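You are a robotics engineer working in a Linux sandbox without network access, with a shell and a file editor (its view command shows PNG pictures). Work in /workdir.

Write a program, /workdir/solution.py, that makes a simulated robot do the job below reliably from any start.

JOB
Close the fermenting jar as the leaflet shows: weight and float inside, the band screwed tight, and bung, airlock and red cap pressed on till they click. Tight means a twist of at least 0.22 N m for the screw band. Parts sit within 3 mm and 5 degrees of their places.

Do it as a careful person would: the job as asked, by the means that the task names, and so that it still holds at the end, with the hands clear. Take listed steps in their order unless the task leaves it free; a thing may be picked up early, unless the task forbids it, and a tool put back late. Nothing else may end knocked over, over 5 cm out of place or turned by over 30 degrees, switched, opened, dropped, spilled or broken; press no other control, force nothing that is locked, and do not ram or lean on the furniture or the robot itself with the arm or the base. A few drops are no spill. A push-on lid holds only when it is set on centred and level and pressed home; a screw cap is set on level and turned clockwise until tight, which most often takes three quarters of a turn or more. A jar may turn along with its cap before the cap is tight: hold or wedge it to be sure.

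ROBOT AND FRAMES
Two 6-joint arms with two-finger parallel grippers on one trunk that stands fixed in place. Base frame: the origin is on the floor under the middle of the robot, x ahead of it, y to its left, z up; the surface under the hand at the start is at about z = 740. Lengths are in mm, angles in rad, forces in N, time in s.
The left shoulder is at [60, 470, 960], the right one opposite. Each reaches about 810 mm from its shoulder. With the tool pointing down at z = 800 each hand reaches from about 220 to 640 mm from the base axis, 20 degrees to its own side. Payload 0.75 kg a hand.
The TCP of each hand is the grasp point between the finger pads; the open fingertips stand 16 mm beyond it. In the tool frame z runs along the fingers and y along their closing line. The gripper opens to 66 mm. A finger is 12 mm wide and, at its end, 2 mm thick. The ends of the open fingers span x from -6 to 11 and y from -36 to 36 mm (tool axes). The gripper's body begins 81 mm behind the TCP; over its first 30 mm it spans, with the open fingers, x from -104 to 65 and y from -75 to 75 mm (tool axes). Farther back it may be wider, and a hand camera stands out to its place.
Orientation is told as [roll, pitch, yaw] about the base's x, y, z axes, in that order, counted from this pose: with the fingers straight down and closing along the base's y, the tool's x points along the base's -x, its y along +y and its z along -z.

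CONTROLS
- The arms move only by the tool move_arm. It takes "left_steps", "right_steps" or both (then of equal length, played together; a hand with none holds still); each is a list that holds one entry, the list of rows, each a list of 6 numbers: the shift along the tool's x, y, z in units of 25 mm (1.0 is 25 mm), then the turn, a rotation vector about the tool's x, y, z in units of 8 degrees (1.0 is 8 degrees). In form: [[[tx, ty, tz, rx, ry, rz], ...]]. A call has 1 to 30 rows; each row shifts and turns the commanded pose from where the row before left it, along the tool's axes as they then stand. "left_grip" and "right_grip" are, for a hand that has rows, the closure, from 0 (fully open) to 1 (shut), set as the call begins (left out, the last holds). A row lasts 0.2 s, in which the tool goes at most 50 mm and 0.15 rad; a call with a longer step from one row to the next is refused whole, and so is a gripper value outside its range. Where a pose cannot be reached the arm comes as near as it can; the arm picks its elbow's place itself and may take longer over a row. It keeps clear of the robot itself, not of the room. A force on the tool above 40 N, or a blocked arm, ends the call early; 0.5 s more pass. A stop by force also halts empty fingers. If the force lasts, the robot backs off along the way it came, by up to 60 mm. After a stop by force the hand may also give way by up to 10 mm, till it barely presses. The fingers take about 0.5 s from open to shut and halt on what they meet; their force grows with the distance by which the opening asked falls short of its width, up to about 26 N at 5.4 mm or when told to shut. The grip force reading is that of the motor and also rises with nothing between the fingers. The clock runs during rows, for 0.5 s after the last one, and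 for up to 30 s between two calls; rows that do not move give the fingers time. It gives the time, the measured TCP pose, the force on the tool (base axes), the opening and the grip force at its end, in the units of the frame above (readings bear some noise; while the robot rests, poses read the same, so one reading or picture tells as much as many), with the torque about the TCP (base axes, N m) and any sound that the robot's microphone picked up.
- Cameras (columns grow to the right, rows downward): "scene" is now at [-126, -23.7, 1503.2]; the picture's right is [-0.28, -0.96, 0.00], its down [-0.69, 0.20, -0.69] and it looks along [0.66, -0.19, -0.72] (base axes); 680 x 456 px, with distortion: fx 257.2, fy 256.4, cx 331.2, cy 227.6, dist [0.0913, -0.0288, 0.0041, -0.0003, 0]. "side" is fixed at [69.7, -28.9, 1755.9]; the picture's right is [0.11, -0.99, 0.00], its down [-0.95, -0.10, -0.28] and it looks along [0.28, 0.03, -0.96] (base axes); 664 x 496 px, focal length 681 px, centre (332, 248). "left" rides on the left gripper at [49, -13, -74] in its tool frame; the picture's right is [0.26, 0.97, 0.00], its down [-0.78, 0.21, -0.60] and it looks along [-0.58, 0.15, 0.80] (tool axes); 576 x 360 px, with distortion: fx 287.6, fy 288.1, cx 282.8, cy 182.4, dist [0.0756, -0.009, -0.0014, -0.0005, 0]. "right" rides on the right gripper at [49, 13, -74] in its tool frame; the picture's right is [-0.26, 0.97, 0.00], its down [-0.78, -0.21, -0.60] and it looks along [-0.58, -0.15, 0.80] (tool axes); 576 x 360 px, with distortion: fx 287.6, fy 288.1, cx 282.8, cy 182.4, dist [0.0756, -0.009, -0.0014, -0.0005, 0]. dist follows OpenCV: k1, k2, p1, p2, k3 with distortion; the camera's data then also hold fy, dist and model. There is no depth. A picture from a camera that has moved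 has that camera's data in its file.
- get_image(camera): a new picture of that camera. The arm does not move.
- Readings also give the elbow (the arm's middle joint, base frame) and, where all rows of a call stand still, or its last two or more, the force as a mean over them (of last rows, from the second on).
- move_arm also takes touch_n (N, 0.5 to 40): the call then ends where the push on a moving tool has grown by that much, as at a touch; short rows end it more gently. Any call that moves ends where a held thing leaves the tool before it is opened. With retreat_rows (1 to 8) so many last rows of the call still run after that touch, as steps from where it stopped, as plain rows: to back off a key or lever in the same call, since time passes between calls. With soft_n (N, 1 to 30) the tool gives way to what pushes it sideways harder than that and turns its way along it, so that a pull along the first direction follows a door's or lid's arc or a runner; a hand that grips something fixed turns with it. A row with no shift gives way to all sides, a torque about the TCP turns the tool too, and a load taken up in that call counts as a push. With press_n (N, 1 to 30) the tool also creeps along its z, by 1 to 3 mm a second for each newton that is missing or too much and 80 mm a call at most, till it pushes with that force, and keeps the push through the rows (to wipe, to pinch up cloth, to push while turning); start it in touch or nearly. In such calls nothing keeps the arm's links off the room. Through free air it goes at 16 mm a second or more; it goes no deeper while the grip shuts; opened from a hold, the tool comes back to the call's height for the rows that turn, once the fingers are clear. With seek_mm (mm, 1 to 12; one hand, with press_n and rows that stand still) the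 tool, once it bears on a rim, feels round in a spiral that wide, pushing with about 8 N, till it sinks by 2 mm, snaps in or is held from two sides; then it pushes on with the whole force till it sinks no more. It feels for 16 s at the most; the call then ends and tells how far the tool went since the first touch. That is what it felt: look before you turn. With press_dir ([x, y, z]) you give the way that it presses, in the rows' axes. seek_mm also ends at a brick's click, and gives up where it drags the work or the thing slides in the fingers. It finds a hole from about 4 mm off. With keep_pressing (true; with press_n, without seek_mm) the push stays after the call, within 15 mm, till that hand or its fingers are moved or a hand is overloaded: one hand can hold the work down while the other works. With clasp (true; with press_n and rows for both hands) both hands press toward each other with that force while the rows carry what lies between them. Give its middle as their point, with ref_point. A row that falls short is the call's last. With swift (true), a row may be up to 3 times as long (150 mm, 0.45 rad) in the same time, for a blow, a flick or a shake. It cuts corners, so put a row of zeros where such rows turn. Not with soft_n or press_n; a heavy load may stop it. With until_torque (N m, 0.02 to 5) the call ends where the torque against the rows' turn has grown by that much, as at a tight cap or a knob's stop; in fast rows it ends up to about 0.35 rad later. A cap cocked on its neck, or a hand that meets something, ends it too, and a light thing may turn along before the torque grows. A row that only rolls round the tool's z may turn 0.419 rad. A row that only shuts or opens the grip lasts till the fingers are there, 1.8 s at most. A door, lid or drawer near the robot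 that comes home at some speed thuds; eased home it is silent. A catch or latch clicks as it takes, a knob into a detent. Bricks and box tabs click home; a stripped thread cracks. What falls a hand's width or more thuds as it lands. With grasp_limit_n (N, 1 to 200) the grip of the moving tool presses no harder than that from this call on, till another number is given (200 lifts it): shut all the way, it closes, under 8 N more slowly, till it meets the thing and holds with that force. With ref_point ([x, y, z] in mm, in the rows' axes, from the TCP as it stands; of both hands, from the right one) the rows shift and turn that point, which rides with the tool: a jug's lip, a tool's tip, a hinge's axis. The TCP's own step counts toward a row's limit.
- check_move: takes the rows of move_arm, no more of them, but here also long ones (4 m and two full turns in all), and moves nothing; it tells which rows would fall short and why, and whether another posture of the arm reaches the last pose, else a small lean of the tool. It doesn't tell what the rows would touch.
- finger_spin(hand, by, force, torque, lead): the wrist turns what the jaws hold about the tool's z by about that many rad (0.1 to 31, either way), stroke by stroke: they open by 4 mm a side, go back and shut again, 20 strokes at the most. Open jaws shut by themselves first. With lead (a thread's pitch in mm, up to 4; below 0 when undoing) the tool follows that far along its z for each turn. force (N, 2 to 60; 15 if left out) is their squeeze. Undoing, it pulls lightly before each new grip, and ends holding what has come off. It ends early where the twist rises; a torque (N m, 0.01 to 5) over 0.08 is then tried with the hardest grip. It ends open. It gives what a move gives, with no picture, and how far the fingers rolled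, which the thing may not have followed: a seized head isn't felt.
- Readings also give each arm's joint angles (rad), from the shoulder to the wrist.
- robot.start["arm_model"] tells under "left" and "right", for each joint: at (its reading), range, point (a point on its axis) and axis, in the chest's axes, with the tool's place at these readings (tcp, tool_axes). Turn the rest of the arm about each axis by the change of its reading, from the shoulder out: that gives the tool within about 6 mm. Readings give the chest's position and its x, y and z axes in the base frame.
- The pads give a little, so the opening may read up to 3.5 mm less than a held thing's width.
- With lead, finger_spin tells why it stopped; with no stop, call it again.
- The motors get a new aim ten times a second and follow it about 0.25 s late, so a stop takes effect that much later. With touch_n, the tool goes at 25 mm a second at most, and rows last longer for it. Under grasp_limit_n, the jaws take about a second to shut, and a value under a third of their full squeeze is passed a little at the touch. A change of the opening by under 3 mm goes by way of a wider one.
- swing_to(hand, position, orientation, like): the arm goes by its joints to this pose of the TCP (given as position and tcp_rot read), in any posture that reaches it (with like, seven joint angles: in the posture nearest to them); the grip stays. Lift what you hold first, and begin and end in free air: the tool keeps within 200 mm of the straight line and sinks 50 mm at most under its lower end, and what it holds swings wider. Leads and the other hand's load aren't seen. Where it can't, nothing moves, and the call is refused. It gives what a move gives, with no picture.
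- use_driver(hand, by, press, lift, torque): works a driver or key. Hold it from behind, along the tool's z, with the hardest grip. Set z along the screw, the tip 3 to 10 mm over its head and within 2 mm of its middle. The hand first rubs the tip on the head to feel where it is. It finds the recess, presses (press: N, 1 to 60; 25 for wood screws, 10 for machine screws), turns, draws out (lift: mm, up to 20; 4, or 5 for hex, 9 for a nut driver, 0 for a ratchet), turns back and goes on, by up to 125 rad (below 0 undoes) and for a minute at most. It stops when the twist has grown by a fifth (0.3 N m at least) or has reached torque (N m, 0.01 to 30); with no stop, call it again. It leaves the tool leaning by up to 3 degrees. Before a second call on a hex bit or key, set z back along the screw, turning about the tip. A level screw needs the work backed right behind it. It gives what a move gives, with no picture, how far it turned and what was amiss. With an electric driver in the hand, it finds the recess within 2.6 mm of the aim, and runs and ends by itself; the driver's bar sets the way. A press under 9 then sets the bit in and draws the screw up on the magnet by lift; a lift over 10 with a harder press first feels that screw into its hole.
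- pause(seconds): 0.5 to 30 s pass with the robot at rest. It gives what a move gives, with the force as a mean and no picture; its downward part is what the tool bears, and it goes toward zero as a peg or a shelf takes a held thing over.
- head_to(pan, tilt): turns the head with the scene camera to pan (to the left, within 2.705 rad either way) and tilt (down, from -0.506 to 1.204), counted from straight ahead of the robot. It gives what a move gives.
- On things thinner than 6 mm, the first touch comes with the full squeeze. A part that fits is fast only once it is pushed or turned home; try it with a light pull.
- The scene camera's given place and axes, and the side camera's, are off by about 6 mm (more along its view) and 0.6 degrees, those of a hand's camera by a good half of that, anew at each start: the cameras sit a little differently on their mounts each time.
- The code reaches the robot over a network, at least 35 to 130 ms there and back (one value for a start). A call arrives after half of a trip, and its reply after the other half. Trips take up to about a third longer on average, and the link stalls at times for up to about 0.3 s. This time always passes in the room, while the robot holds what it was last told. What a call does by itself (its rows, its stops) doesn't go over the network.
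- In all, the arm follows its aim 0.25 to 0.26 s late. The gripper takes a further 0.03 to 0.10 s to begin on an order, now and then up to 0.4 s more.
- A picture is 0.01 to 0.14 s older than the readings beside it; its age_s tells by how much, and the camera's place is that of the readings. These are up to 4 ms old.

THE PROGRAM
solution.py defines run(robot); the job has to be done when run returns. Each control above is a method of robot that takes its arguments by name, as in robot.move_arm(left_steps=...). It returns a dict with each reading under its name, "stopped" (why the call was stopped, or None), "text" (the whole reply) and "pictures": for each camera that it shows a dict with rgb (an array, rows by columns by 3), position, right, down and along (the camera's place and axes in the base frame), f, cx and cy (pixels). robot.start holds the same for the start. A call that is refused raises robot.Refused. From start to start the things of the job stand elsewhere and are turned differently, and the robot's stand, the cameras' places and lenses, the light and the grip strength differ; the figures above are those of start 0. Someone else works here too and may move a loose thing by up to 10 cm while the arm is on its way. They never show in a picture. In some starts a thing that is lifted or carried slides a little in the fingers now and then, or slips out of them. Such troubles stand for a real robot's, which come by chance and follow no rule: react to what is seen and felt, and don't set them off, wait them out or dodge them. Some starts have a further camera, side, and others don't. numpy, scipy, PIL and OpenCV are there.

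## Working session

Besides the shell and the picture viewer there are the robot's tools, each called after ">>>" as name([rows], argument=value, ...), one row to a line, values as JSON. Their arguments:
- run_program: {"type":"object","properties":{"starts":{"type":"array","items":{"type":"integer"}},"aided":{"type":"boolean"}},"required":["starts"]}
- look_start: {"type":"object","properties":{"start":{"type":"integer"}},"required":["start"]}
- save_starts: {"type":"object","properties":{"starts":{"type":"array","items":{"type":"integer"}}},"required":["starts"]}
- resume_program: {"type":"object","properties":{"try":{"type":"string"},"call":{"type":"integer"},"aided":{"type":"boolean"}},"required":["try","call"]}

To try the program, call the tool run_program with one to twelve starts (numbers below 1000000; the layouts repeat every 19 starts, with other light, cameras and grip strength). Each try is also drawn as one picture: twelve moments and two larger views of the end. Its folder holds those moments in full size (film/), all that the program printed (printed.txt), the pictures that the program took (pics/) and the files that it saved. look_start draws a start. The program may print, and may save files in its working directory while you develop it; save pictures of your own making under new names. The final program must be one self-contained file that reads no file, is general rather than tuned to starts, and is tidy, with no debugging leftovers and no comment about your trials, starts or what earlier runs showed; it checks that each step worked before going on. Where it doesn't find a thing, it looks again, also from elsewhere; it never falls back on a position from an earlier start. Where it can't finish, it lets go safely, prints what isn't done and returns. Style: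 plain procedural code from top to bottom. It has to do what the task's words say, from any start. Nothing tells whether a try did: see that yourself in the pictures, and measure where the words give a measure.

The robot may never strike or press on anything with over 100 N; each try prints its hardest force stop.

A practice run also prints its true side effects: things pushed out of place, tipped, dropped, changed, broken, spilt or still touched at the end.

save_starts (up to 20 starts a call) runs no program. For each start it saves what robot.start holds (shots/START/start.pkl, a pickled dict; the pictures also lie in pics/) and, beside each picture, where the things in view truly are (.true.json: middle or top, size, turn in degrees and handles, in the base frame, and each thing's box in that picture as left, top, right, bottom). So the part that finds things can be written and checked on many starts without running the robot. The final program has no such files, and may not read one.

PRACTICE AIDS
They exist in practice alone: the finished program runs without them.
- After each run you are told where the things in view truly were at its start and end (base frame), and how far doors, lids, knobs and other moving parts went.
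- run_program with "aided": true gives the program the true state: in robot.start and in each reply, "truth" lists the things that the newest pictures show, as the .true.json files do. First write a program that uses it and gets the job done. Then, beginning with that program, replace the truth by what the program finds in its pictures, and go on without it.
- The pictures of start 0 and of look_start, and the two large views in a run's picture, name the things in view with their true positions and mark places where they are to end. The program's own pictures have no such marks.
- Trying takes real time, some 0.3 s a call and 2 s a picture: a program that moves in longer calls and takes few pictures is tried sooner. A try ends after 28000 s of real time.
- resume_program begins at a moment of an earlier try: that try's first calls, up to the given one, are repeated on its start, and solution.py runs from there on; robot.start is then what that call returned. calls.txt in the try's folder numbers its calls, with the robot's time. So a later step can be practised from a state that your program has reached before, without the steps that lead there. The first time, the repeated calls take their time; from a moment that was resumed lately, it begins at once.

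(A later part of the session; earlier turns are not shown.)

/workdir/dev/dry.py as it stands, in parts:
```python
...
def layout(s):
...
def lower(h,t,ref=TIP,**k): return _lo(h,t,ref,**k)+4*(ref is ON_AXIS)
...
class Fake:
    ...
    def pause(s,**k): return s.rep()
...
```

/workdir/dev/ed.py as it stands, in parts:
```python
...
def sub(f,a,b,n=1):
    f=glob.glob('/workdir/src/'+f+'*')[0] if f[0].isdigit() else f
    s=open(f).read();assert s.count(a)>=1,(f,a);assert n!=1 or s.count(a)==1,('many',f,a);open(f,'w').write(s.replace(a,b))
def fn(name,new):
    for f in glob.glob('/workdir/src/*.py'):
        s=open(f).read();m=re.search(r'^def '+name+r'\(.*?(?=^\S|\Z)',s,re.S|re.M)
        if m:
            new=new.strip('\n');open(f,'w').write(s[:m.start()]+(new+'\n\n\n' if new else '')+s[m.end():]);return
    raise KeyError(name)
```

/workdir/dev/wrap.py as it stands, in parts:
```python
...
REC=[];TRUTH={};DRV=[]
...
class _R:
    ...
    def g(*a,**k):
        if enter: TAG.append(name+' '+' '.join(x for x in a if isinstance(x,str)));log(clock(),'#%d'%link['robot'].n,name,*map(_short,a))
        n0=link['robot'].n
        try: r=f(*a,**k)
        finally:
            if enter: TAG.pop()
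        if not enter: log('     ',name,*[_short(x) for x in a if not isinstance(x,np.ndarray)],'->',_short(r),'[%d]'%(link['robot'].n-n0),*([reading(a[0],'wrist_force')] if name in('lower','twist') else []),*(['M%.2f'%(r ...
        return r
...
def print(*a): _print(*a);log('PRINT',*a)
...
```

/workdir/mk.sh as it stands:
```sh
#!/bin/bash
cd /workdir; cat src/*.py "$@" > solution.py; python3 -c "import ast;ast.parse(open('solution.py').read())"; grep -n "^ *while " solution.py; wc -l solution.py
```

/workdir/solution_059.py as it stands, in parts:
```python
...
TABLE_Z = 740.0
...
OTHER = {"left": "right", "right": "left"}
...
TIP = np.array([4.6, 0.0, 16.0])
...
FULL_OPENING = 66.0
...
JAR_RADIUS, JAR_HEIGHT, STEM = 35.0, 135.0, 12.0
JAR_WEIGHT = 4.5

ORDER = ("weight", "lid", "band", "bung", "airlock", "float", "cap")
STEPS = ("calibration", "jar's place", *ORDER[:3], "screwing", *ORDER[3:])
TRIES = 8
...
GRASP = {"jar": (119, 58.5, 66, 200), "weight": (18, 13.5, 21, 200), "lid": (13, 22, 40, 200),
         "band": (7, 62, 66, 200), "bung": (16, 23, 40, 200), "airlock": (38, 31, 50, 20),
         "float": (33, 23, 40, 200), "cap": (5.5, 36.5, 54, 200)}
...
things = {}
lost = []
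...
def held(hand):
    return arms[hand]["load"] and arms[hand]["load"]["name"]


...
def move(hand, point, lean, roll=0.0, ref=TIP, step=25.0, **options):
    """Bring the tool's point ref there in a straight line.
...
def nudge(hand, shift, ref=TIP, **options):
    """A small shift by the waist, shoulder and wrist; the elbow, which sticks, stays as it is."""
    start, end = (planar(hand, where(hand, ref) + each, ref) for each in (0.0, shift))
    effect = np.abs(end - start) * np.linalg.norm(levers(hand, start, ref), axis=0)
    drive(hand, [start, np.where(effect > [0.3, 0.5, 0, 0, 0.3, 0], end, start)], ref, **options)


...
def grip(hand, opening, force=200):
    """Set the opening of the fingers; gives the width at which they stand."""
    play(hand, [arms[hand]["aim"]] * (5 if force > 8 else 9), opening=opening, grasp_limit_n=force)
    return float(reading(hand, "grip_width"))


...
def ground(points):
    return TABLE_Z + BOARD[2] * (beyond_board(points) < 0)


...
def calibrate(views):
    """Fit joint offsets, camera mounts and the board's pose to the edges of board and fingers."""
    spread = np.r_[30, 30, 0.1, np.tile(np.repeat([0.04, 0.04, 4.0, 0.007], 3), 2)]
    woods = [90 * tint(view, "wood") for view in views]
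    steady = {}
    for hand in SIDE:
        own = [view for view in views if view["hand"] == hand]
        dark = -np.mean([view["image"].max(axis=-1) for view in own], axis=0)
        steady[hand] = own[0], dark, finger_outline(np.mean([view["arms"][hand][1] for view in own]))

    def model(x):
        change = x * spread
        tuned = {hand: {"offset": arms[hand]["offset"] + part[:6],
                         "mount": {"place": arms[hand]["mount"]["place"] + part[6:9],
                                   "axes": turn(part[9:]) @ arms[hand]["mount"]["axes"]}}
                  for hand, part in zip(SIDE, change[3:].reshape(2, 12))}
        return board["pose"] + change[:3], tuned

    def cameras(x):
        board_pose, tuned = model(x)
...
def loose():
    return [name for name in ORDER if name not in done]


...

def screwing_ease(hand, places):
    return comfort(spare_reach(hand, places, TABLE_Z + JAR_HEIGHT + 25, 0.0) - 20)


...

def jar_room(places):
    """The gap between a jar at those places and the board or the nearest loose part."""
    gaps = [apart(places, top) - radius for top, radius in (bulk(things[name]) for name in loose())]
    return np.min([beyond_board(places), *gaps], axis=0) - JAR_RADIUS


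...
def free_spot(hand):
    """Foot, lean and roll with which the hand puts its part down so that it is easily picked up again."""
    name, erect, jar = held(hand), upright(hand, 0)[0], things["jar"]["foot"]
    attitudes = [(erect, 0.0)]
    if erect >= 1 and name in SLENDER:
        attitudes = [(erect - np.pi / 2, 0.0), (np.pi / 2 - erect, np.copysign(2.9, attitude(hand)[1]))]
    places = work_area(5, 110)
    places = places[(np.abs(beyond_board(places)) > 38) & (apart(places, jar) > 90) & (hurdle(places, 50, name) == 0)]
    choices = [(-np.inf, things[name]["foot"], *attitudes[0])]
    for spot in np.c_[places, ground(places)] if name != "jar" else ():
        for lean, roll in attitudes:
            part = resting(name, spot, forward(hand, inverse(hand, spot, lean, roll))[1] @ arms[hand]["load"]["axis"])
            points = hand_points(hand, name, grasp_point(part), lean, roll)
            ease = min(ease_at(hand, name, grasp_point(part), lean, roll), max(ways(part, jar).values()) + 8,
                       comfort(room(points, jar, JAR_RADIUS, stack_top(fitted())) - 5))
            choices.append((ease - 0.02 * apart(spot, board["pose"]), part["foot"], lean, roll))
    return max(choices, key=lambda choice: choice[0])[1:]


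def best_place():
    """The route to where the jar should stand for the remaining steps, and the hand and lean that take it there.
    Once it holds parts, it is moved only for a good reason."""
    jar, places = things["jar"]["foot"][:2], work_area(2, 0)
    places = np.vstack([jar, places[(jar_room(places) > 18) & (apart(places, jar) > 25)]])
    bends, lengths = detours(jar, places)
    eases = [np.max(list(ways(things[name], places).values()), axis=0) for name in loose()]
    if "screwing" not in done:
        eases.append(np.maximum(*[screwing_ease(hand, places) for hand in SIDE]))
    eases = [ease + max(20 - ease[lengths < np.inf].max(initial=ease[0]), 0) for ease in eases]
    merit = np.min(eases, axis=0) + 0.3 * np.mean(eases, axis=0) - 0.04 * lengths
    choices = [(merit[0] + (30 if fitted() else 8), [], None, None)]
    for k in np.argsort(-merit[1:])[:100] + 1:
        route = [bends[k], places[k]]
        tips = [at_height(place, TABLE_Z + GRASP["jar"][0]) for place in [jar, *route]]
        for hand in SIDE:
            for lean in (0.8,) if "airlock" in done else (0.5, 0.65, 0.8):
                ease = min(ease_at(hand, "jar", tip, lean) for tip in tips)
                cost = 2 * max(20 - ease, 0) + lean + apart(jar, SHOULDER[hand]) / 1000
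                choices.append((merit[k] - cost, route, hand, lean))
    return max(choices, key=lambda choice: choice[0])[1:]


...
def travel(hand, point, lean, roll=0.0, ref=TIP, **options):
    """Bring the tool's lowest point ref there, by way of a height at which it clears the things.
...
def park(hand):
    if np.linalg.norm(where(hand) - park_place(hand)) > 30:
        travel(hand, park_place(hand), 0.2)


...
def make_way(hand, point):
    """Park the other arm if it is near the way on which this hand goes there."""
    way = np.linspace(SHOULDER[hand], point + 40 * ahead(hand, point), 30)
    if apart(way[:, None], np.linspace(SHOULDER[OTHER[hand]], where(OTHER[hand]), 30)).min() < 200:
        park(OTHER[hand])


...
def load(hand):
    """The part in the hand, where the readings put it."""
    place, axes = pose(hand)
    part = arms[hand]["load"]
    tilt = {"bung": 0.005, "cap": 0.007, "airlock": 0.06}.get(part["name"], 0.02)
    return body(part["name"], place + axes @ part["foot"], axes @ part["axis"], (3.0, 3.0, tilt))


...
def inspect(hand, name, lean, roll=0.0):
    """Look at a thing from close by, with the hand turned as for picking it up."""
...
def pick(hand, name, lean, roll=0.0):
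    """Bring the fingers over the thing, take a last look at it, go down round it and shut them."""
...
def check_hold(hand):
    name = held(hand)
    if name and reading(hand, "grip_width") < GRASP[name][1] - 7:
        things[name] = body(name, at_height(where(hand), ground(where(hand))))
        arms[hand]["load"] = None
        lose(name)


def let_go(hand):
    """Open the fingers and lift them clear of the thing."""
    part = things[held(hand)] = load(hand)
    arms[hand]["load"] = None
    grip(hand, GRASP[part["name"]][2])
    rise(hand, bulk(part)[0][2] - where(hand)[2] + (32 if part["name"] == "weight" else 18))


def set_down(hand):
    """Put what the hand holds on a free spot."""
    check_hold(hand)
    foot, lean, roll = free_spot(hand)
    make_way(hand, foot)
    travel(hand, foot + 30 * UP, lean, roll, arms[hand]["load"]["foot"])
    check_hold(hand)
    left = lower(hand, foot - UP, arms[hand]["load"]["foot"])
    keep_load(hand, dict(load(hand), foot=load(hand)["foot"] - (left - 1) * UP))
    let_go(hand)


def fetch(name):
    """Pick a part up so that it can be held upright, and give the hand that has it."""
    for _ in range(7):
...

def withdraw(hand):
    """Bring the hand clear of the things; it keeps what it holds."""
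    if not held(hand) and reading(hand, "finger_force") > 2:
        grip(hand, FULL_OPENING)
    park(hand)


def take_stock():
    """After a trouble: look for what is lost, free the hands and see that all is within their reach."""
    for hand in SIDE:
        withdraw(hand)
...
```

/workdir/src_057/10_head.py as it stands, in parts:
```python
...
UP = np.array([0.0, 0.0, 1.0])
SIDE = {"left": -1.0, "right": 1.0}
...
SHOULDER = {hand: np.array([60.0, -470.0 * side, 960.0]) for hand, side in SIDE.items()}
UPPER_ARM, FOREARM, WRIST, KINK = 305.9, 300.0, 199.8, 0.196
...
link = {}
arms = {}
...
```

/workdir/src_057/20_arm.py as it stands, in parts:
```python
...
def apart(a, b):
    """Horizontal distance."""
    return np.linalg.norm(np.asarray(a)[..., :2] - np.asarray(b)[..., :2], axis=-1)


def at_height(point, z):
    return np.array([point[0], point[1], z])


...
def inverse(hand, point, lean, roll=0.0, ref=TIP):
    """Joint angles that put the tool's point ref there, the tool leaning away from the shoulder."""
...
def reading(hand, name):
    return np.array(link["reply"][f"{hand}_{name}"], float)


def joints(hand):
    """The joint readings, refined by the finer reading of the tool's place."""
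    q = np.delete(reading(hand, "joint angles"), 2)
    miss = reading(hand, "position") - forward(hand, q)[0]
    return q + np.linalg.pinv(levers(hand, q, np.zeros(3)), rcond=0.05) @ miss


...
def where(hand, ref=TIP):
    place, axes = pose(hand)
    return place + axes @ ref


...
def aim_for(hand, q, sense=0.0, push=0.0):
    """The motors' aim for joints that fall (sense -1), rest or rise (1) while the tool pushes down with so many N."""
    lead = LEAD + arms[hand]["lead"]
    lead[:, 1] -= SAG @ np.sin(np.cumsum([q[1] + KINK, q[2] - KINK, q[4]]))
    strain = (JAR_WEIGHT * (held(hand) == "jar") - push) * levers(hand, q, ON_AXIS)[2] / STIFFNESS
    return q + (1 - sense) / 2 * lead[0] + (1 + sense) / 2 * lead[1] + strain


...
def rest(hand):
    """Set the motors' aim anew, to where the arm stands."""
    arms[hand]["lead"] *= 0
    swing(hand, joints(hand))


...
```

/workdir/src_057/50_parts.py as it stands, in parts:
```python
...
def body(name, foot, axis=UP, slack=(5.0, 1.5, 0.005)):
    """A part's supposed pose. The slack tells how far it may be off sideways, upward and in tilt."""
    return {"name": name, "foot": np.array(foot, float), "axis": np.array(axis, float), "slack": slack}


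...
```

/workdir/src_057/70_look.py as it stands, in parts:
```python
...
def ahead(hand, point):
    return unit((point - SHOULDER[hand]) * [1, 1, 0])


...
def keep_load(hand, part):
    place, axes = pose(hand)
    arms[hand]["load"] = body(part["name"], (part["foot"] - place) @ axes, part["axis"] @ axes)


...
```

```bash
cd /workdir && tail -1 runs/060_start800/log.txt && ls -l --time-style=full-iso runs/060_start800 | head; ls -l --time-style=full-iso solution_059.py v/a.png; head -40 runs/060_start800/log.txt | cut -c1-220
```

```text
END 631 real 937
total 2000
-rw-r--r-- 1 agent agent    9107 1970-01-01 00:00:00.000000000 +0000 calls.txt
drwxr-xr-x 2 agent agent    4096 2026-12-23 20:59:25.551086660 +0000 film
-rw-r--r-- 1 agent agent 1347799 1970-01-01 00:00:00.000000000 +0000 film.png
-rw-r--r-- 1 agent agent   12925 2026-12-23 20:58:51.071085206 +0000 log.txt
drwxr-xr-x 2 agent agent    4096 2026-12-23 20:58:31.265684015 +0000 pics
-rw-r--r-- 1 agent agent       0 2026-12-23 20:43:13.982700334 +0000 printed.txt
-rw-r--r-- 1 agent agent  570231 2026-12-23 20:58:51.087085206 +0000 rec.pkl
-rw-r--r-- 1 agent agent   83299 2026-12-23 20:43:13.316984988 +0000 solution.py
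-rw-r--r-- 1 agent agent       0 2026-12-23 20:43:14.359045697 +0000 watchdog.txt
-rw-r--r-- 1 agent agent   78404 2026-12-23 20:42:05.612604532 +0000 solution_059.py
-rw-r--r-- 1 agent agent 1497123 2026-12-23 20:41:50.823042173 +0000 v/a.png
0 #0 do_step calibration
51 #30 survey ({} {} {} {})
51 #30 do_step jar's place
51 #30 arrange_jar
      best_place -> (([456.4  73. ] [428.  76.]) left 0.50) [0]
51 #30 inspect left jar 0.50
   saw [484.5  68.4 737.9] ax [-0.0, 0.0, 1.0] m 0.83 c 0.00 mid [484.5  68.5 805.4] TRUE [481.0, 71.0, 807.0] t0
64 #32 pick left jar 0.50
      settle left -> True [4]
      lower left -> 0.34 [4] [-0.4 -0.4 -1.2]
      grip left 0 200 -> 56.70 [1]
      lower left -> 1.51 [5] [-3.6  1.9 -5.9]
89 #50 let_go left
      grip left 66 -> 65.90 [1]
94 #53 do_step weight
94 #53 inspect left weight 0.25 -0.00
   saw [332.5 -68.4 759.4] ax [0.0, 0.0, 1.0] m 0.78 c 0.00 mid [332.5 -68.4 772.4] TRUE [331.0, -68.0, 771.0] t0
100 #57 pick left weight 0.25 -0.00
      settle left -> True [1]
   again weight [-0.4  0.2  0.2] m 0.73 err [1.6 0.  1.6]
      settle left -> True [0]
      lower left -> 0.39 [2] [-1.6  1.9 -0.4]
      grip left 0 200 -> 13.50 [1]
108 #64 insert left weight
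108 #64 bring_over left weight
   obs#69 ja84 we74 weight-jar [-21.3  25.  166. ] tilt [-0.1 -0.6] TRUE [-22.  26. 164.] tilt 0 abs err [ 1.9  0.1 -0.7]
      settle left -> True [1]
      settle left -> True [1]
   obs#74 ja87 we79 weight-jar [ -0.3   0.9 138.7] tilt [-0.6  0.7] TRUE [ -1.   1. 137.] tilt 1 abs err [ 1.6 -0.3 -0.4]
      settle left -> True [2]
      lower left -> 0.08 [5] [-6.   8.  -2.6]
      lower left -> -0.11 [4] [-5.3  5.2 -2.6]
      settle left -> True [1]
137 #86 let_go left
      grip left 21 -> 20.80 [1]
143 #89 is_seated left weight
   obs#92 ja82 we90 weight-jar [ -0.9   0.3 100.7] tilt [ 0.  -0.3] TRUE [-1.  0. 99.] tilt 0 abs err [ 2.2 -0.6 -1.1]
145 #92 do_step lid
145 #92 inspect right lid 0.60 -0.00
   saw [412.4 -61.  758.1] ax [-0.0, -0.0, 1.0] m 0.77 c 0.00 mid [412.4 -61.  767.1] TRUE [411.0, -60.0, 767.0] t0
```

```bash
cd /workdir && cat > solution.py <<'E'
def run(robot):
    def show(r):
        print('\n'.join(l for l in r['text'].split('\n') if not l.startswith(('left_','chest','head'))));print()
    show(robot.start)
    show(robot.pause(seconds=1.0))
    raise SystemExit('probe only')
E
```

```text
(no output)
```

>>> resume_program(try="059_start800", call=68, aided=true)

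```text
start 800: the program crashed; ended at 126 s after 1 calls; force stops 1, the hardest at 40 N; side effects: fj jar is still touched; picture: runs/061_start800/film.png
truly, at the start (base frame, mm): fermenting jar middle [481.0, 71.0, 807.0], turned -60.0 degrees; pickling weight middle [331.0, -68.0, 771.0], turned -84.0 degrees; airlock lid middle [411.0, -60.0, 767.0], turned -84.0 degrees; airlock float middle [332.0, -128.0, 779.0], turned -84.0 degrees; screw band middle [414.0, -145.0, 767.0], turned -84.0 degrees; rubber bung middle [380.0, -377.0, 752.0], turned -175.0 degrees; airlock middle [365.0, 135.0, 778.0], turned -109.0 degrees; airlock cap middle [349.0, -240.0, 764.0], turned -84.0 degrees; airlock parts board middle [379.0, -148.0, 749.0], turned -84.0 degrees
truly, at the end (base frame, mm): fermenting jar middle [474.0, 55.0, 808.0], turned -49.0 degrees; pickling weight middle [331.0, -68.0, 771.0], turned -84.0 degrees; airlock lid middle [411.0, -60.0, 767.0], turned -84.0 degrees; airlock float middle [332.0, -128.0, 779.0], turned -84.0 degrees; screw band middle [414.0, -145.0, 767.0], turned -84.0 degrees; rubber bung middle [380.0, -377.0, 752.0], turned -175.0 degrees; airlock middle [365.0, 135.0, 778.0], turned -109.0 degrees; airlock cap middle [349.0, -240.0, 764.0], turned -84.0 degrees; airlock parts board middle [379.0, -148.0, 749.0], turned -84.0 degrees; fermenting jar leaflet middle [703.0, 247.0, 873.0], turned -103.0 degrees; shipping label middle [545.0, 720.0, 815.0], turned -90.0 degrees
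clock: 124.9
right_position: [474.4, 50.8, 873.9]
right_tcp_rot: [0.024, -0.616, 0.866]
right_wrist_force: [-13.4, -15.4, -0.8]
right_wrist_torque: [0.18, -0.1, 0.04]
right_grip_width: 55.9
right_finger_force: 31.0
right_joint angles: [0.897, 0.829, 0.0, 1.018, 0.009, 0.679, 0.019]
right_elbow: [223.0, -266.0, 1119.1]
right joints allow a turn about the tool's z of: [2.967, -2.967]
stops so far: 1, the hardest at 40 N
stopped in row 4 (right hand): the force on the tool passed its limit at 40 N (the readings are from after the stop); the commanded pose is now the measured one

clock: 126.4
right_position: [474.6, 50.9, 873.9]
right_tcp_rot: [0.024, -0.616, 0.864]
right_wrist_force: [-12.5, -14.2, -1.0]
right_mean force: [-13.64, -15.52, -1.06]
right_wrist_torque: [0.17, -0.11, 0.03]
right_grip_width: 55.9
right_finger_force: 31.2
right_joint angles: [0.897, 0.831, 0.0, 1.016, 0.009, 0.679, 0.019]
right_elbow: [223.0, -266.0, 1118.0]
stops so far: 1, the hardest at 40 N

probe only
```

```bash
cd /workdir && cp solution_059.py solution.py && cat dev/ed.py dev/dry.py && timeout 100 python3 - <<'E'
import pickle,glob,numpy as np
rows=[];free=[]
for f in sorted(glob.glob('runs/0[3-6]*/rec.pkl')):
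    try: REC,DRV=pickle.load(open(f,'rb'))
    except Exception as e: continue
    b=[min(d[1][2],d[4][2])-0.196 for d in DRV if str(d[-1]).startswith('arrange_jar')]
    if b: rows.append((round(min(b),2),f[5:17]))
    b=[min(d[1][2],d[4][2])-0.196 for d in DRV]
    if b: free.append(round(min(b),2))
rows.sort();print(len(rows),[(float(a),b) for a,b in rows[:25]]);print(np.percentile([r[0] for r in rows],[10,25,50,75]));print(np.sort(free)[:30],len(free))
E
```

```text
import re,glob
def sub(f,a,b,n=1):
    f=glob.glob('/workdir/src/'+f+'*')[0] if f[0].isdigit() else f
    s=open(f).read();assert s.count(a)>=1,(f,a);assert n!=1 or s.count(a)==1,('many',f,a);open(f,'w').write(s.replace(a,b))
def fn(name,new):
    for f in glob.glob('/workdir/src/*.py'):
        s=open(f).read();m=re.search(r'^def '+name+r'\(.*?(?=^\S|\Z)',s,re.S|re.M)
        if m:
            new=new.strip('\n');open(f,'w').write(s[:m.start()]+(new+'\n\n\n' if new else '')+s[m.end():]);return
    raise KeyError(name)
# python3 dev/dry.py S... : dry run of solution.py (with the dev wrapper) on an ideal robot with stubbed vision
import sys,os,glob,json,pickle,traceback,numpy as np
def layout(s):
    if s>=100:
        g=np.random.default_rng(s);T=layout(0);b=np.array(T['board']['centre'][:2]);a=np.radians(g.uniform(-20,15));M=np.array([[np.cos(a),-np.sin(a)],[np.sin(a),np.cos(a)]]);c=g.uniform([325,-305],[435,-40])
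        for n in('weight','lid','band','float','cap','board'): T[n]['centre'][:2]=(c+M@(T[n]['centre'][:2]-b)).tolist()
        T['board']['yaw']+=np.degrees(a);out=lambda p:np.linalg.norm(np.maximum(np.abs((p-c)@M)-[80,125],0));P=[]
        for n,lo,hi,r in(('jar',[330,max(c[1]+135,0)],[540,min(c[1]+430,250)],35),('bung',[285,-400],[575,180],12),('airlock',[285,-400],[575,180],16)):
            for _ in range(999):
                p=g.uniform(lo,hi)
                if out(p)>r+25 and all(np.linalg.norm(p-q)>r+k+25 for q,k in P): break
            P.append((p,r));T[n]['centre'][:2]=p.tolist()
        return T
    T={}
    for f in glob.glob(f'/workdir/shots/{s}/pics/*.true.json')+glob.glob(f'/workdir/shots/{s}/*.true.json'):
        j=json.load(open(f));j=j['things'] if isinstance(j,dict) else j
        for t in j:
            if t['name'].split()[0] in('fermenting','pickling','airlock','screw','rubber'): T[t['name'].split()[-1]]=t
    return T
STUB='''
look=lambda h:{"hand":h,"place":np.zeros(3),"drift":np.zeros(3)}
search=lambda v,p,*a,**k:[dict(x,score=x["axis"]@(things[x["name"]]["axis"] if not any(held(h) for h in SIDE) else UP)) for x in p]
fit=lambda v,p,*a,**k:[dict(x,match=1) for x in p]
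def get_bearings():
    board['pose']=np.array([*T['board']['centre'][:2],np.radians(T['board']['yaw'])])
    for n in PROFILE: things[n]=body(n,[*T[n]['centre'][:2],T[n]['foot_top_z'][0]])
    if 'lost' in globals(): lost.clear()
    exec(os.environ.get('SETUP',''))
def find(views,name,*a,**k): return things[name]
_lo=lower
def lower(h,t,ref=TIP,**k): return _lo(h,t,ref,**k)+4*(ref is ON_AXIS)
'''
class Fake:
    class Refused(Exception): pass
    def __init__(s,G,st):
        s.G=G;s.q={h:G['inverse'](h,G['park_place'](h),.2) for h in G['SIDE']};s.w={h:66. for h in s.q};s.n=0;s.t=0;s.start=s.rep(pictures=st['pictures']);s.snapped=set()
    def rep(s,**k):
        r=dict(stopped=None,clock=s.t,text='',**k);G=s.G
        for h in s.q: r.update({h+'_position':G['forward'](h,s.q[h])[0],h+'_joint angles':np.insert(s.q[h],2,0),h+'_grip_width':s.w[h],h+'_wrist_torque':[0,0,.7*(s.q[h][5]*G['SIDE'][h]>-.3)],h+'_wrist_force':[0,0,0],h+'_finger_force':0})
        return r
    def head_to(s,**k): return s.rep()
    def pause(s,**k): return s.rep()
    def swing_to(s,hand,like,**k): a=np.delete(like,2);s.q[hand]=2*a-s.G['aim_for'](hand,a);return s.rep()
    def move_arm(s,**k):
        G=s.G;s.n+=1;h='left' if 'left_steps' in k else 'right';a=G['arms'][h]['aim'];q=a.copy()
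        for _ in range(3): q=q+a-G['aim_for'](h,q)
        s.q[h]=q;s.t+=.6+.2*len(k[h+'_steps'][0]);assert np.isfinite(k[h+'_steps']).all()
        st=[f.name for f in traceback.extract_stack()]
        if h+'_grip' in k:
            s.w[h]=66*(1-k[h+'_grip'])
            if s.w[h]==0:
                f=sys._getframe()
                for _ in range(20):
                    if 'name' in f.f_locals and f.f_locals['name'] in G['GRASP']: s.w[h]=G['GRASP'][f.f_locals['name']][1];break
                    f=f.f_back or f
        return s.rep(heard='snap' if ('press_bung' in st and 'lower' in st) or ('press_top' in st and not {'move','nudge'}&set(st)) else None)
src=open('/workdir/solution.py').read();os.makedirs('/tmp/dry',exist_ok=True);os.chdir('/tmp/dry')
a,m,b=src.partition('# ======================= dev wrapper')
for s in map(int,sys.argv[1:]):
    if os.path.exists('log.txt'): os.remove('log.txt')
    G=dict(T=layout(s),os=os);exec(compile(a,'solution.py','exec'),G);exec(STUB,G);exec(m+b,G)
    r=Fake(G,pickle.load(open(f'/workdir/shots/{s%19}/start.pkl','rb')));G['run'](r);print(s,[x for x in G['STEPS'] if x in G['done']][-1:],r.n,int(r.t))
    if m:
        L=open('log.txt').read()
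        if 'Traceback' in L: print(L[L.index('Traceback'):][-1200:])
103 [(0.51, '057_start710'), (0.61, '048_start246'), (0.65, '047_start226'), (0.74, '056_start606'), (0.78, '047_start216'), (0.82, '050_start214'), (0.87, '046_start205'), (0.97, '058_start719'), (0.98, '053_start548'), (0.99, '046_start206'), (0.99, '050_start301'), (1.01, '048_start244'), (1.01, '056_start624'), (1.03, '057_start700'), (1.13, '042_start12/'), (1.19, '042_start2/r'), (1.19, '057_start705'), (1.19, '060_start800'), (1.2, '046_start192'), (1.2, '052_start515'), (1.21, '047_start192'), (1.21, '050_start306'), (1.24, '050_start303'), (1.24, '052_start512'), (1.25, '050_start246')]
[0.994 1.255 1.6   1.77 ]
[0.38 0.39 0.39 0.4  0.4  0.4  0.41 0.41 0.41 0.42 0.42 0.42 0.42 0.42
 0.42 0.42 0.42 0.42 0.42 0.42 0.43 0.43 0.43 0.43 0.43 0.43 0.43 0.44
 0.44 0.44] 150
```

```bash
cd /workdir && cat > dev/probe.py <<'E'
def run(robot):
    np.set_printoptions(precision=1,suppress=True)
    link.update(robot=robot, reply=robot.start, clicks=0, pops=0, gap=np.zeros(3));link["bung in doubt"]=False
    for h in SIDE: arms[h]={"offset":np.zeros(6),"lead":np.zeros((2,6)),"load":None,"aim":joints(h)}
    h='right';keep_load(h,body('jar',at_height(where(h),740)));rest(h)
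    def F(): 
        f=reading(h,'wrist_force');a=ahead(h,where(h));return np.array([f@a,f@np.cross(UP,a),f[2]])
    def tr(f,*a,**k):
        try: f(*a,**k)
        except RuntimeError as e: print('  STOP',f.__name__)
    def sweep(p,lean):
        tr(move,h,p,lean,step=14);a=ahead(h,p);o=f'lean {lean} d {apart(p,SHOULDER[h]):.0f} z {where(h)[2]:.0f} bend {joints(h)[2]-KINK:.2f} ease {F()}'
        pts=[p,p-20*a,p,p+15*UP,p]
        for n,u,v in zip(('in','out','up','down'),pts,pts[1:]):
            q0,q1=inverse(h,u,lean),inverse(h,v,lean);s=np.sign(q1-q0)*(abs(q1-q0)>1e-5)
            tr(play,h,[aim_for(h,q,s) for q in np.linspace(q0,q1,3)]);o+=f' {n} {F()}'
        print(o)
    p=at_height(where(h),885);a=ahead(h,p)
    tr(nudge,h,20*UP)
    sweep(p,.62);sweep(p,.8);sweep(p-30*a,.8)
    tr(move,h,p,.62,step=14)
    tr(lower,h,at_height(p,857),step=5);arms[h]['load']=None;tr(grip,h,66);tr(rise,h,50)
    p=at_height(p,915)
    sweep(p,.8);sweep(p,.62);sweep(p,.52)
    raise SystemExit('probe only')
E
./mk.sh dev/probe.py
```

```text
1715 solution.py
```

>>> resume_program(try="059_start800", call=68, aided=true)

```text
start 800: the program crashed; ended at 193 s after 55 calls; force stops 6, the hardest at 40 N; side effects: none; picture: runs/062_start800/film.png
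truly, at the start (base frame, mm): fermenting jar middle [481.0, 71.0, 807.0], turned -60.0 degrees; pickling weight middle [331.0, -68.0, 771.0], turned -84.0 degrees; airlock lid middle [411.0, -60.0, 767.0], turned -84.0 degrees; airlock float middle [332.0, -128.0, 779.0], turned -84.0 degrees; screw band middle [414.0, -145.0, 767.0], turned -84.0 degrees; rubber bung middle [380.0, -377.0, 752.0], turned -175.0 degrees; airlock middle [365.0, 135.0, 778.0], turned -109.0 degrees; airlock cap middle [349.0, -240.0, 764.0], turned -84.0 degrees; airlock parts board middle [379.0, -148.0, 749.0], turned -84.0 degrees
truly, at the end (base frame, mm): fermenting jar middle [470.0, 46.0, 807.0], turned -48.0 degrees; pickling weight middle [331.0, -68.0, 771.0], turned -84.0 degrees; airlock lid middle [411.0, -60.0, 767.0], turned -84.0 degrees; airlock float middle [332.0, -128.0, 779.0], turned -84.0 degrees; screw band middle [414.0, -145.0, 767.0], turned -84.0 degrees; rubber bung middle [380.0, -377.0, 752.0], turned -175.0 degrees; airlock middle [365.0, 135.0, 778.0], turned -109.0 degrees; airlock cap middle [349.0, -240.0, 764.0], turned -84.0 degrees; airlock parts board middle [379.0, -148.0, 749.0], turned -84.0 degrees; fermenting jar leaflet middle [703.0, 247.0, 873.0], turned -103.0 degrees; shipping label middle [545.0, 720.0, 815.0], turned -90.0 degrees
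  STOP play
lean 0.62 d 671 z 864 bend 0.79 ease [ 13.6  -0.4 -13.8] in [ 6.3 -0.7 -5.4] out [-22.5   0.4  -5.2] up [ 21.5   0.1 -11. ] down [ 5.2  0.4 -1.1]
  STOP move
  STOP play
lean 0.8 d 671 z 859 bend 0.91 ease [ 0.4  0.2 -7.4] in [ 3.  -0.2 -6.8] out [-18.5  -0.3  -3.7] up [ 11.    0.5 -15.8] down [ 1.6 -0.3 -0.2]
  STOP move
  STOP play
lean 0.8 d 641 z 860 bend 1.14 ease [ 6.3  1.9 -5.6] in [ 5.8  0.3 -6. ] out [-15.5   1.6  -4.4] up [  2.4   0.1 -14.2] down [2.1 0.8 0. ]
lean 0.8 d 671 z 914 bend 1.01 ease [ 5.   0.3 -1.3] in [17.5 -0.4 -2.8] out [-15.9   1.   -0.4] up [ 6.1 -1.  -6. ] down [ 1.4 -0.4  4.7]
lean 0.62 d 671 z 915 bend 0.75 ease [-9.7  0.7 -2.5] in [21.5 -0.  -0.8] out [-19.9  -0.8  -1.3] up [ 0.3  0.4 -6.1] down [ 3.1 -0.2  5.3]
lean 0.52 d 671 z 919 bend 0.52 ease [-17.2  -0.   -5. ] in [24.1 -0.2  1.3] out [-22.9   0.   -3.1] up [-23.    0.2  -3.7] down [26.7 -0.8  1.7]
probe only
```

```bash
cd /workdir && cp solution_059.py solution.py
```

```text
(no output)
```

```bash
cd /workdir && timeout 100 python3 - <<'E'
import pickle,glob,numpy as np
G={};exec(open('solution_059.py').read(),G)
fw=G['forward'];S=G['SHOULDER'];TIP=G['TIP']
def tip(h,q): p,a=fw(h,q);return p+a@TIP
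rows=[]
for f in sorted(glob.glob('runs/0[4-6]*/rec.pkl')):
    try: REC,DRV=pickle.load(open(f,'rb'))
    except Exception as e: continue
    for i in range(1,len(DRV)-3):
        if DRV[i][-1].startswith('arrange_jar') and DRV[i-1][-1].startswith('pick') and all(d[-1].startswith('arrange_jar') for d in DRV[i:i+3]):
            h=DRV[i][0];p0=tip(h,DRV[i][1]);d0=np.linalg.norm((p0-S[h])[:2])
            ds=[np.linalg.norm((tip(h,d[4])-S[h])[:2]) for d in DRV[i:i+3]]
            zs=[tip(h,d[4])[2]-p0[2] for d in DRV[i:i+3]]
            ms=[(d[4]-d[2][-1])[[1,2]]*1000 for d in DRV[i:i+3]]
            rows.append((d0,f"{f[5:17]} {h[0]} d {d0:.0f}>{ds[1]:.0f}>{ds[2]:.0f} bend {DRV[i][1][2]-.196:.2f} z {zs[0]:.0f} {zs[1]:.0f} {zs[2]:.0f} miss "+' '.join('(%.0f %.0f)'%tuple(m) for m in ms)))
rows.sort(reverse=True);print(len(rows));print('\n'.join(r[1] for r in rows[:22]+rows[22::6]))
E
```

```text
105
050_start301 l d 618>538>491 bend 0.99 z 6 8 10 miss (11 -1) (8 -1) (9 -5)
053_start548 l d 618>510>452 bend 0.98 z 6 8 9 miss (10 -2) (11 -3) (11 -7)
058_start719 l d 617>490>448 bend 0.97 z 7 10 12 miss (9 -1) (7 -6) (4 -7)
048_start244 l d 616>544>497 bend 1.01 z 9 8 8 miss (5 -2) (6 3) (8 1)
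046_start206 l d 615>614>504 bend 1.00 z 7 31 33 miss (11 -5) (7 -4) (5 -3)
057_start705 l d 582>558>535 bend 1.20 z 11 8 9 miss (3 -1) (8 -1) (4 -1)
060_start800 l d 582>558>536 bend 1.19 z 10 9 9 miss (5 -2) (5 -3) (8 -6)
042_start2/r l d 582>582>536 bend 1.19 z 1 3 7 miss (22 -3) (26 -6) (20 -3)
046_start192 l d 580>579>535 bend 1.20 z 7 11 11 miss (9 1) (7 4) (9 -1)
050_start306 l d 580>560>537 bend 1.21 z 8 8 8 miss (7 -0) (12 -8) (5 3)
047_start192 l d 580>579>534 bend 1.21 z 7 14 12 miss (11 -2) (1 4) (7 0)
052_start515 l d 579>558>536 bend 1.20 z 6 7 7 miss (10 0) (9 1) (9 2)
052_start512 l d 569>576>541 bend 1.27 z 9 13 8 miss (5 0) (-1 -4) (12 -8)
057_start702 l d 569>576>539 bend 1.26 z 12 12 8 miss (-1 2) (1 -1) (4 4)
050_start303 l d 568>575>540 bend 1.27 z 6 11 9 miss (12 -2) (1 -0) (10 -6)
050_start246 l d 568>577>541 bend 1.26 z 10 11 10 miss (4 -0) (3 -2) (5 -2)
047_start208 l d 567>569>544 bend 1.28 z 8 13 15 miss (7 -1) (11 -10) (6 -5)
046_start208 l d 566>567>540 bend 1.28 z 8 36 37 miss (6 -0) (10 -7) (7 -4)
050_start305 l d 558>456>405 bend 1.33 z 9 10 11 miss (7 -5) (4 -2) (6 -7)
057_start704 l d 556>453>400 bend 1.34 z 8 10 9 miss (7 -1) (3 1) (1 5)
052_start514 l d 555>451>397 bend 1.33 z 9 10 10 miss (6 -0) (8 -4) (5 -3)
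045_start1/r l d 555>555>456 bend 1.33 z 10 39 38 miss (3 -1) (0 0) (0 0)
048_start229 l d 554>452>399 bend 1.34 z 8 10 10 miss (7 -2) (6 -4) (2 2)
058_start715 l d 542>537>533 bend 1.43 z 7 10 9 miss (8 0) (5 -4) (9 -5)
053_start538 l d 537>527>523 bend 1.46 z 11 9 9 miss (3 -0) (6 1) (5 3)
058_start718 l d 508>511>514 bend 1.61 z 9 11 13 miss (7 0) (5 -5) (-1 -2)
056_start618 l d 504>502>513 bend 1.63 z 12 10 11 miss (1 -1) (3 2) (0 3)
057_start707 l d 493>495>495 bend 1.63 z 9 9 9 miss (7 0) (7 -0) (5 1)
058_start717 l d 492>473>457 bend 1.62 z 8 9 13 miss (8 -1) (10 -3) (3 -7)
046_start205 l d 482>482>508 bend 1.71 z 10 13 18 miss (5 -0) (4 3) (-5 0)
056_start625 l d 463>450>443 bend 1.78 z 10 11 11 miss (4 -1) (2 1) (5 -2)
047_start207 l d 461>462>449 bend 1.79 z 11 15 15 miss (3 -0) (4 -2) (0 5)
057_start703 l d 457>457>458 bend 1.79 z 9 11 11 miss (6 0) (4 -1) (2 0)
058_start714 l d 452>476>504 bend 1.79 z 11 12 13 miss (3 -1) (-2 1) (-6 6)
042_start3/r l d 442>445>458 bend 1.82 z 9 15 16 miss (7 -2) (9 -11) (1 -5)
047_start216 l d 433>432>390 bend 1.88 z 9 12 14 miss (6 0) (9 2) (-1 7)
```

```bash
cd /workdir && cat > dev/probe.py <<'E'
def run(robot):
    np.set_printoptions(precision=0,suppress=True)
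    link.update(robot=robot, reply=robot.start, clicks=0, pops=0, gap=np.zeros(3));link["bung in doubt"]=False
    for h in SIDE: arms[h]={"offset":np.zeros(6),"lead":np.zeros((2,6)),"load":None,"aim":joints(h)}
    h='right';keep_load(h,body('jar',at_height(where(h),740)));rest(h)
    def F(): 
        f=reading(h,'wrist_force');a=ahead(h,where(h));return f"d{apart(where(h),SHOULDER[h]):.0f} z{where(h)[2]:.0f} F{f@a:.0f},{f[2]:.0f} e{(1000*(arms[h]['aim']-joints(h)))[[1,2,4]]}".replace('.','')
    def tr(f,*a,**k):
        try: f(*a,**k);return True
        except RuntimeError as e: print('  STOP',f.__name__)
    p=at_height(where(h),880);a=ahead(h,p);lean=.62
    def lift():
        for _ in range(4):
            if where(h)[2]<876: tr(nudge,h,min(12,884-where(h)[2])*UP);print('lift',F())
    lift();p=where(h)
    for k in range(9):
        Q=np.array([inverse(h,p-x*a,lean) for x in np.linspace(12*k,12*k+12,5)]);s=np.sign(Q[1]-Q[0])*(abs(Q[1]-Q[0])>1e-5)
        if not tr(play,h,[aim_for(h,Q[0],s*.33),aim_for(h,Q[0],s*.66)]*(k==0)+[aim_for(h,q,s) for q in Q[1:]]): break
        print('in',F())
    for step in (4,8,14):
        lift();tr(move,h,p,lean,step=6);lift();print('out',F())
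        tr(move,h,p-70*a,lean,step=step);print('step',step,F())
    raise SystemExit('probe only')
E
./mk.sh dev/probe.py
```

```text
1713 solution.py
```

>>> resume_program(try="059_start800", call=68, aided=true)

```text
start 800: the program crashed; ended at 193 s after 39 calls; force stops 1, the hardest at 40 N; side effects: fj jar is still touched; picture: runs/063_start800/film.png
truly, at the start (base frame, mm): fermenting jar middle [481.0, 71.0, 807.0], turned -60.0 degrees; pickling weight middle [331.0, -68.0, 771.0], turned -84.0 degrees; airlock lid middle [411.0, -60.0, 767.0], turned -84.0 degrees; airlock float middle [332.0, -128.0, 779.0], turned -84.0 degrees; screw band middle [414.0, -145.0, 767.0], turned -84.0 degrees; rubber bung middle [380.0, -377.0, 752.0], turned -175.0 degrees; airlock middle [365.0, 135.0, 778.0], turned -109.0 degrees; airlock cap middle [349.0, -240.0, 764.0], turned -84.0 degrees; airlock parts board middle [379.0, -148.0, 749.0], turned -84.0 degrees
truly, at the end (base frame, mm): fermenting jar middle [440.0, 13.0, 814.0], turned -48.0 degrees; pickling weight middle [331.0, -75.0, 771.0], turned -85.0 degrees; airlock lid middle [409.0, -67.0, 767.0], turned -85.0 degrees; airlock float middle [330.0, -135.0, 779.0], turned -85.0 degrees; screw band middle [412.0, -152.0, 767.0], turned -85.0 degrees; rubber bung middle [380.0, -377.0, 752.0], turned -175.0 degrees; airlock middle [365.0, 135.0, 778.0], turned -109.0 degrees; airlock cap middle [345.0, -247.0, 764.0], turned -85.0 degrees; airlock parts board middle [377.0, -156.0, 749.0], turned -85.0 degrees; fermenting jar leaflet middle [703.0, 247.0, 873.0], turned -103.0 degrees; shipping label middle [545.0, 720.0, 815.0], turned -90.0 degrees
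lift d668 z858 F-2,-11 e[-54 -13 -12]
lift d667 z859 F18,-10 e[-55 -13  -8]
lift d665 z859 F15,-10 e[-56 -14  -3]
lift d663 z859 F-0,-12 e[-54 -15  -7]
in d652 z859 F24,-10 e[-56  -2 -14]
in d640 z859 F23,-9 e[-55  -4 -10]
in d630 z858 F21,-8 e[-58   3 -10]
in d618 z860 F20,-11 e[-52  -1  -6]
in d606 z862 F20,-8 e[-49   1  -9]
in d594 z862 F20,-8 e[-46  -1  -7]
in d583 z863 F20,-9 e[-47   2  -6]
in d570 z862 F19,-8 e[-46  -2  -2]
in d560 z862 F15,-10 e[-47   4  -5]
lift d558 z868 F4,-8 e[-41 -11 -16]
lift d556 z874 F-1,-9 e[-38 -12 -18]
lift d555 z880 F1,-8 e[-36 -12 -14]
lift d660 z862 F17,-11 e[-55 -14 -14]
lift d657 z862 F23,-9 e[-53 -16  -9]
lift d655 z863 F24,-9 e[-52 -17  -4]
lift d653 z862 F14,-12 e[-55 -15 -11]
out d653 z862 F14,-12 e[-55 -15 -11]
step 4 d595 z861 F7,-6 e[-34  -3 -12]
lift d594 z870 F9,-7 e[-35 -14 -15]
lift d591 z878 F1,-10 e[-37 -14 -15]
lift d661 z864 F8,-11 e[-53 -13 -16]
lift d658 z864 F14,-10 e[-54 -14 -13]
lift d656 z864 F4,-11 e[-54 -13 -13]
lift d654 z864 F20,-9 e[-55 -13  -9]
out d654 z864 F20,-9 e[-55 -13  -9]
step 8 d596 z863 F6,-5 e[-30  -6  -6]
lift d594 z871 F6,-8 e[-37 -15 -14]
lift d592 z879 F7,-7 e[-37 -15 -14]
lift d662 z865 F-4,-11 e[-54  -8 -21]
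lift d660 z866 F20,-9 e[-55 -11  -9]
lift d660 z867 F7,-11 e[-56  -8 -11]
lift d659 z871 F16,-8 e[-55  -2 -18]
out d659 z871 F16,-8 e[-55  -2 -18]
step 14 d596 z863 F5,-7 e[-33  -1 -11]
probe only
```

```bash
cd /workdir && cp solution_059.py solution.py
```

```text
(no output)
```

```bash
cd /workdir && python3 - <<'E'
exec(open('dev/ed.py').read())
sub('10','JAR_WEIGHT = 4.5\n','JAR_WEIGHT = 4.5\n# Farther than this from its shoulder, an arm cannot lift the jar and has to slide it.\nLIFTING_REACH = 625.0\n')
sub('60','''    for spot in np.c_[places, ground(places)] if name != "jar" else ():''','''    for spot in np.c_[places, ground(places)]:''')
sub('60','''    Once it holds parts, it is moved only for a good reason."""''','''    Once it holds parts, it is moved only for a good reason. If it is slid toward the shoulder or away, it tilts."""''')
sub('60','''    for k in np.argsort(-merit[1:])[:100] + 1:
        route = [bends[k], places[k]]
        tips = [at_height(place, TABLE_Z + GRASP["jar"][0]) for place in [jar, *route]]
        for hand in SIDE:
            for lean''','''    for hand in SIDE:
        out = apart(np.broadcast_arrays(jar, bends, places), SHOULDER[hand])
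        worth = merit - 2 * np.maximum(np.ptp(out, axis=0) - 8, 0) * (out.max(axis=0) > LIFTING_REACH)
        for k in np.argsort(-worth[1:])[:100] + 1:
            route = [bends[k], places[k]]
            tips = [at_height(place, TABLE_Z + GRASP["jar"][0]) for place in [jar, *route]]
            for lean''')
sub('60','choices.append((merit[k] - cost, route, hand, lean))','choices.append((worth[k] - cost, route, hand, lean))')
fn('set_down','''
def set_down(hand):
    """Put what the hand holds on a free spot. The jar goes down where it is."""
    check_hold(hand)
    foot = at_height(load(hand)["foot"], TABLE_Z)
    if held(hand) != "jar":
        foot, lean, roll = free_spot(hand)
        make_way(hand, foot)
        travel(hand, foot + 30 * UP, lean, roll, arms[hand]["load"]["foot"])
        check_hold(hand)
    left = lower(hand, foot - UP, arms[hand]["load"]["foot"])
    keep_load(hand, dict(load(hand), foot=load(hand)["foot"] - (left - 1) * UP))
    let_go(hand)
''')
fn('arrange_jar','''
def move_jar(hand, route, lean):
    """Take the jar along the route, just clear of the table if the arm can lift it. Tells whether it could."""
    park(OTHER[hand])
    lift = 12 * (apart([things["jar"]["foot"][:2], *route], SHOULDER[hand]).max() <= LIFTING_REACH)
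    inspect(hand, "jar", lean)
    pick(hand, "jar", lean)
    hold = at_height(where(hand) - things["jar"]["foot"], where(hand)[2])
    nudge(hand, lift * UP)
    for place in route:
        check_hold(hand)
        move(hand, hold + at_height(place, lift), lean, step=14)
    lower(hand, hold + at_height(route[-1], -1), step=5)
    let_go(hand)
    things["jar"] = body("jar", at_height(route[-1], TABLE_Z))
    return lift > 0


def arrange_jar():
    """If need be, bring the jar to where the hands can do the remaining steps."""
    if not loose() or ("band" in done and "screwing" not in done):
        return
    for _ in range(3):
        route, hand, lean = best_place()
        if hand is None or move_jar(hand, route, lean):
            return
''')
fn('withdraw','''
def withdraw(hand):
    """Bring the hand clear of the things. It keeps a part that it holds, but not the jar."""
    if held(hand) == "jar":
        set_down(hand)
        lost.append("jar")
    if not held(hand) and reading(hand, "finger_force") > 2:
        grip(hand, FULL_OPENING)
    park(hand)
''')
E
./mk.sh; cp solution.py /tmp/new.py; grep -n "\.start" solution.py; sed -n '/^def find_board/,/^def [a-z_]*(/p' solution.py | head -60
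cat > dev/far.py <<'E'
# plans for the jar: natural layouts (old against new), and with the jar displaced
import sys,json,glob,numpy as np,multiprocessing as mp,os
src=open('dev/dry.py').read();exec(src[:src.index('STUB=')])
def setup(f,s):
    G={};exec(open(f).read(),G);T=layout(s)
    G['board']['pose']=np.array([*T['board']['centre'][:2],np.radians(T['board']['yaw'])])
    for n in G['PROFILE']: G['things'][n]=G['body'](n,[*T[n]['centre'][:2],T[n]['foot_top_z'][0]])
    return G
def nat(s):
    a,b=[setup(f,s)['best_place']() for f in('solution_059.py','/tmp/new.py')]
    return '' if str(a)==str(b) else f'{s} DIFFERS {a} {b}\n'
def far(s):
    G=setup('/tmp/new.py',s);g=np.random.default_rng(s);j=G['things']['jar']['foot'][:2].copy();S=G['SHOULDER'];ap=G['apart'];o='';n=0;c=0;tot=0
    for _ in range(200):
        a=g.uniform(0,6.3);p=j+g.uniform(40,100)*np.array([np.cos(a),np.sin(a)])
        if G['jar_room'](p)<10: continue
        tot+=1
        if min(ap(p,S[h]) for h in S)<625: continue
        c+=1
        if n>=3: continue
        n+=1;o+=f'{s} {np.round(p)}'
        for k in range(3):
            G['things']['jar']=G['body']('jar',[*p,740]);r,h,l=G['best_place']()
            if h is None: o+=' stay';break
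            d=ap([p,*r],S[h]);o+=f' | {h[0]} {l} d {np.round(d)} to {np.round(r[1])}';p=r[1]
            if d.max()<=625: break
        o+=' screw %.0f\n'%max(G['screwing_ease'](h,p) for h in S)
    return o+(f'   share {c}/{tot}\n' if c else '')
with mp.Pool(min(8,len(os.sched_getaffinity(0)))) as P:
    print(''.join(P.map(nat,range(19))),'natural done',flush=True);print(''.join(P.map(far,range(19),1)).replace('. ',' ').replace('.]',']'))
E
time OMP_NUM_THREADS=1 timeout 200 python3 dev/far.py
```

```text
1706 solution.py
1629:    link.update(robot=robot, reply=robot.start, clicks=0, pops=0, gap=np.zeros(3))
1636:        (place, axes), view = pose(hand), as_view(robot.start["pictures"][hand])
def find_board():
    """Find the wooden board roughly with the head's camera, turning the head if need be."""
    span = np.arange(-45, 46) * GRID_STEP
    cells = np.dstack(np.meshgrid(span, span, indexing="ij"))
    for pan in (0.0, -0.4, 0.4):
        call("head_to", pan=pan, tilt=0.9)
        view = as_view(call("get_image", camera="scene")["pictures"]["scene"])
        wood = from_above([view], [np.minimum(tint(view, "wood"), 0.9)], TABLE_Z + BOARD[2])
        guesses = []
        for yaw in np.arange(0, np.pi, 0.04):
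            beyond = (np.abs(cells @ about(2, yaw)[:2, :2]) - BOARD[:2] / 2).max(axis=-1)
            score = cv2.filter2D(wood, -1, contrast_kernel(beyond, 24))
            guesses.append((score.max(), *GRID.reshape(-1, 2)[score.argmax()], yaw))
        if max(guesses)[0] > 0.2:
            board["pose"] = np.array(max(guesses)[1:])
            return
    raise RuntimeError("the parts board was not found")


def contrast_kernel(beyond, rim):
 natural done
1 [612 157] | l 0.5 d [635 590 545] to [540 212] stay screw 18
1 [588 104] | l 0.5 d [642 595 549] to [540 204] | l 0.5 d [549 444 399] to [316 164] screw 35
1 [584 119] | l 0.5 d [631 589 549] to [540 204] | l 0.5 d [549 444 399] to [316 164] screw 35
   share 10/159
2 [561  56] | r 0.8 d [726 710 701] to [444 116] stay screw 35
2 [549  17] | r 0.65 d [690 685 685] to [452  92] stay screw 19
2 [525  21] | r 0.65 d [676 671 670] to [436  84] stay screw 24
   share 47/162
6 [510  32] | r 0.65 d [674 667 663] to [436  76] | l 0.5 d [545 534 524] to [396  68] screw 35
   share 1/170
12 [514  34] | r 0.65 d [678 675 674] to [444  84] | l 0.5 d [544 539 535] to [404  60] screw 28
12 [523  46] | r 0.8 d [693 688 685] to [452  92] | l 0.5 d [545 539 535] to [404  60] screw 28
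12 [512  22] | r 0.65 d [668 662 661] to [420  84] stay screw 35
   share 10/188
16 [546  70] | r 0.8 d [726 697 672] to [428  92] stay screw 35
16 [560 -28] | r 0.65 d [668 663 670] to [436  84] stay screw 24
16 [580  60] | l 0.65 d [662 602 545] to [436  76] stay screw 19
   share 62/142
18 [607 153] | l 0.5 d [632 589 546] to [532 196] stay screw 15
18 [613 116] | l 0.5 d [656 599 545] to [468 108] stay screw 17
18 [625 133] | l 0.5 d [658 599 545] to [468 108] stay screw 17
   share 23/199

real	0m35.954s
user	1m6.333s
sys	0m0.251s
```

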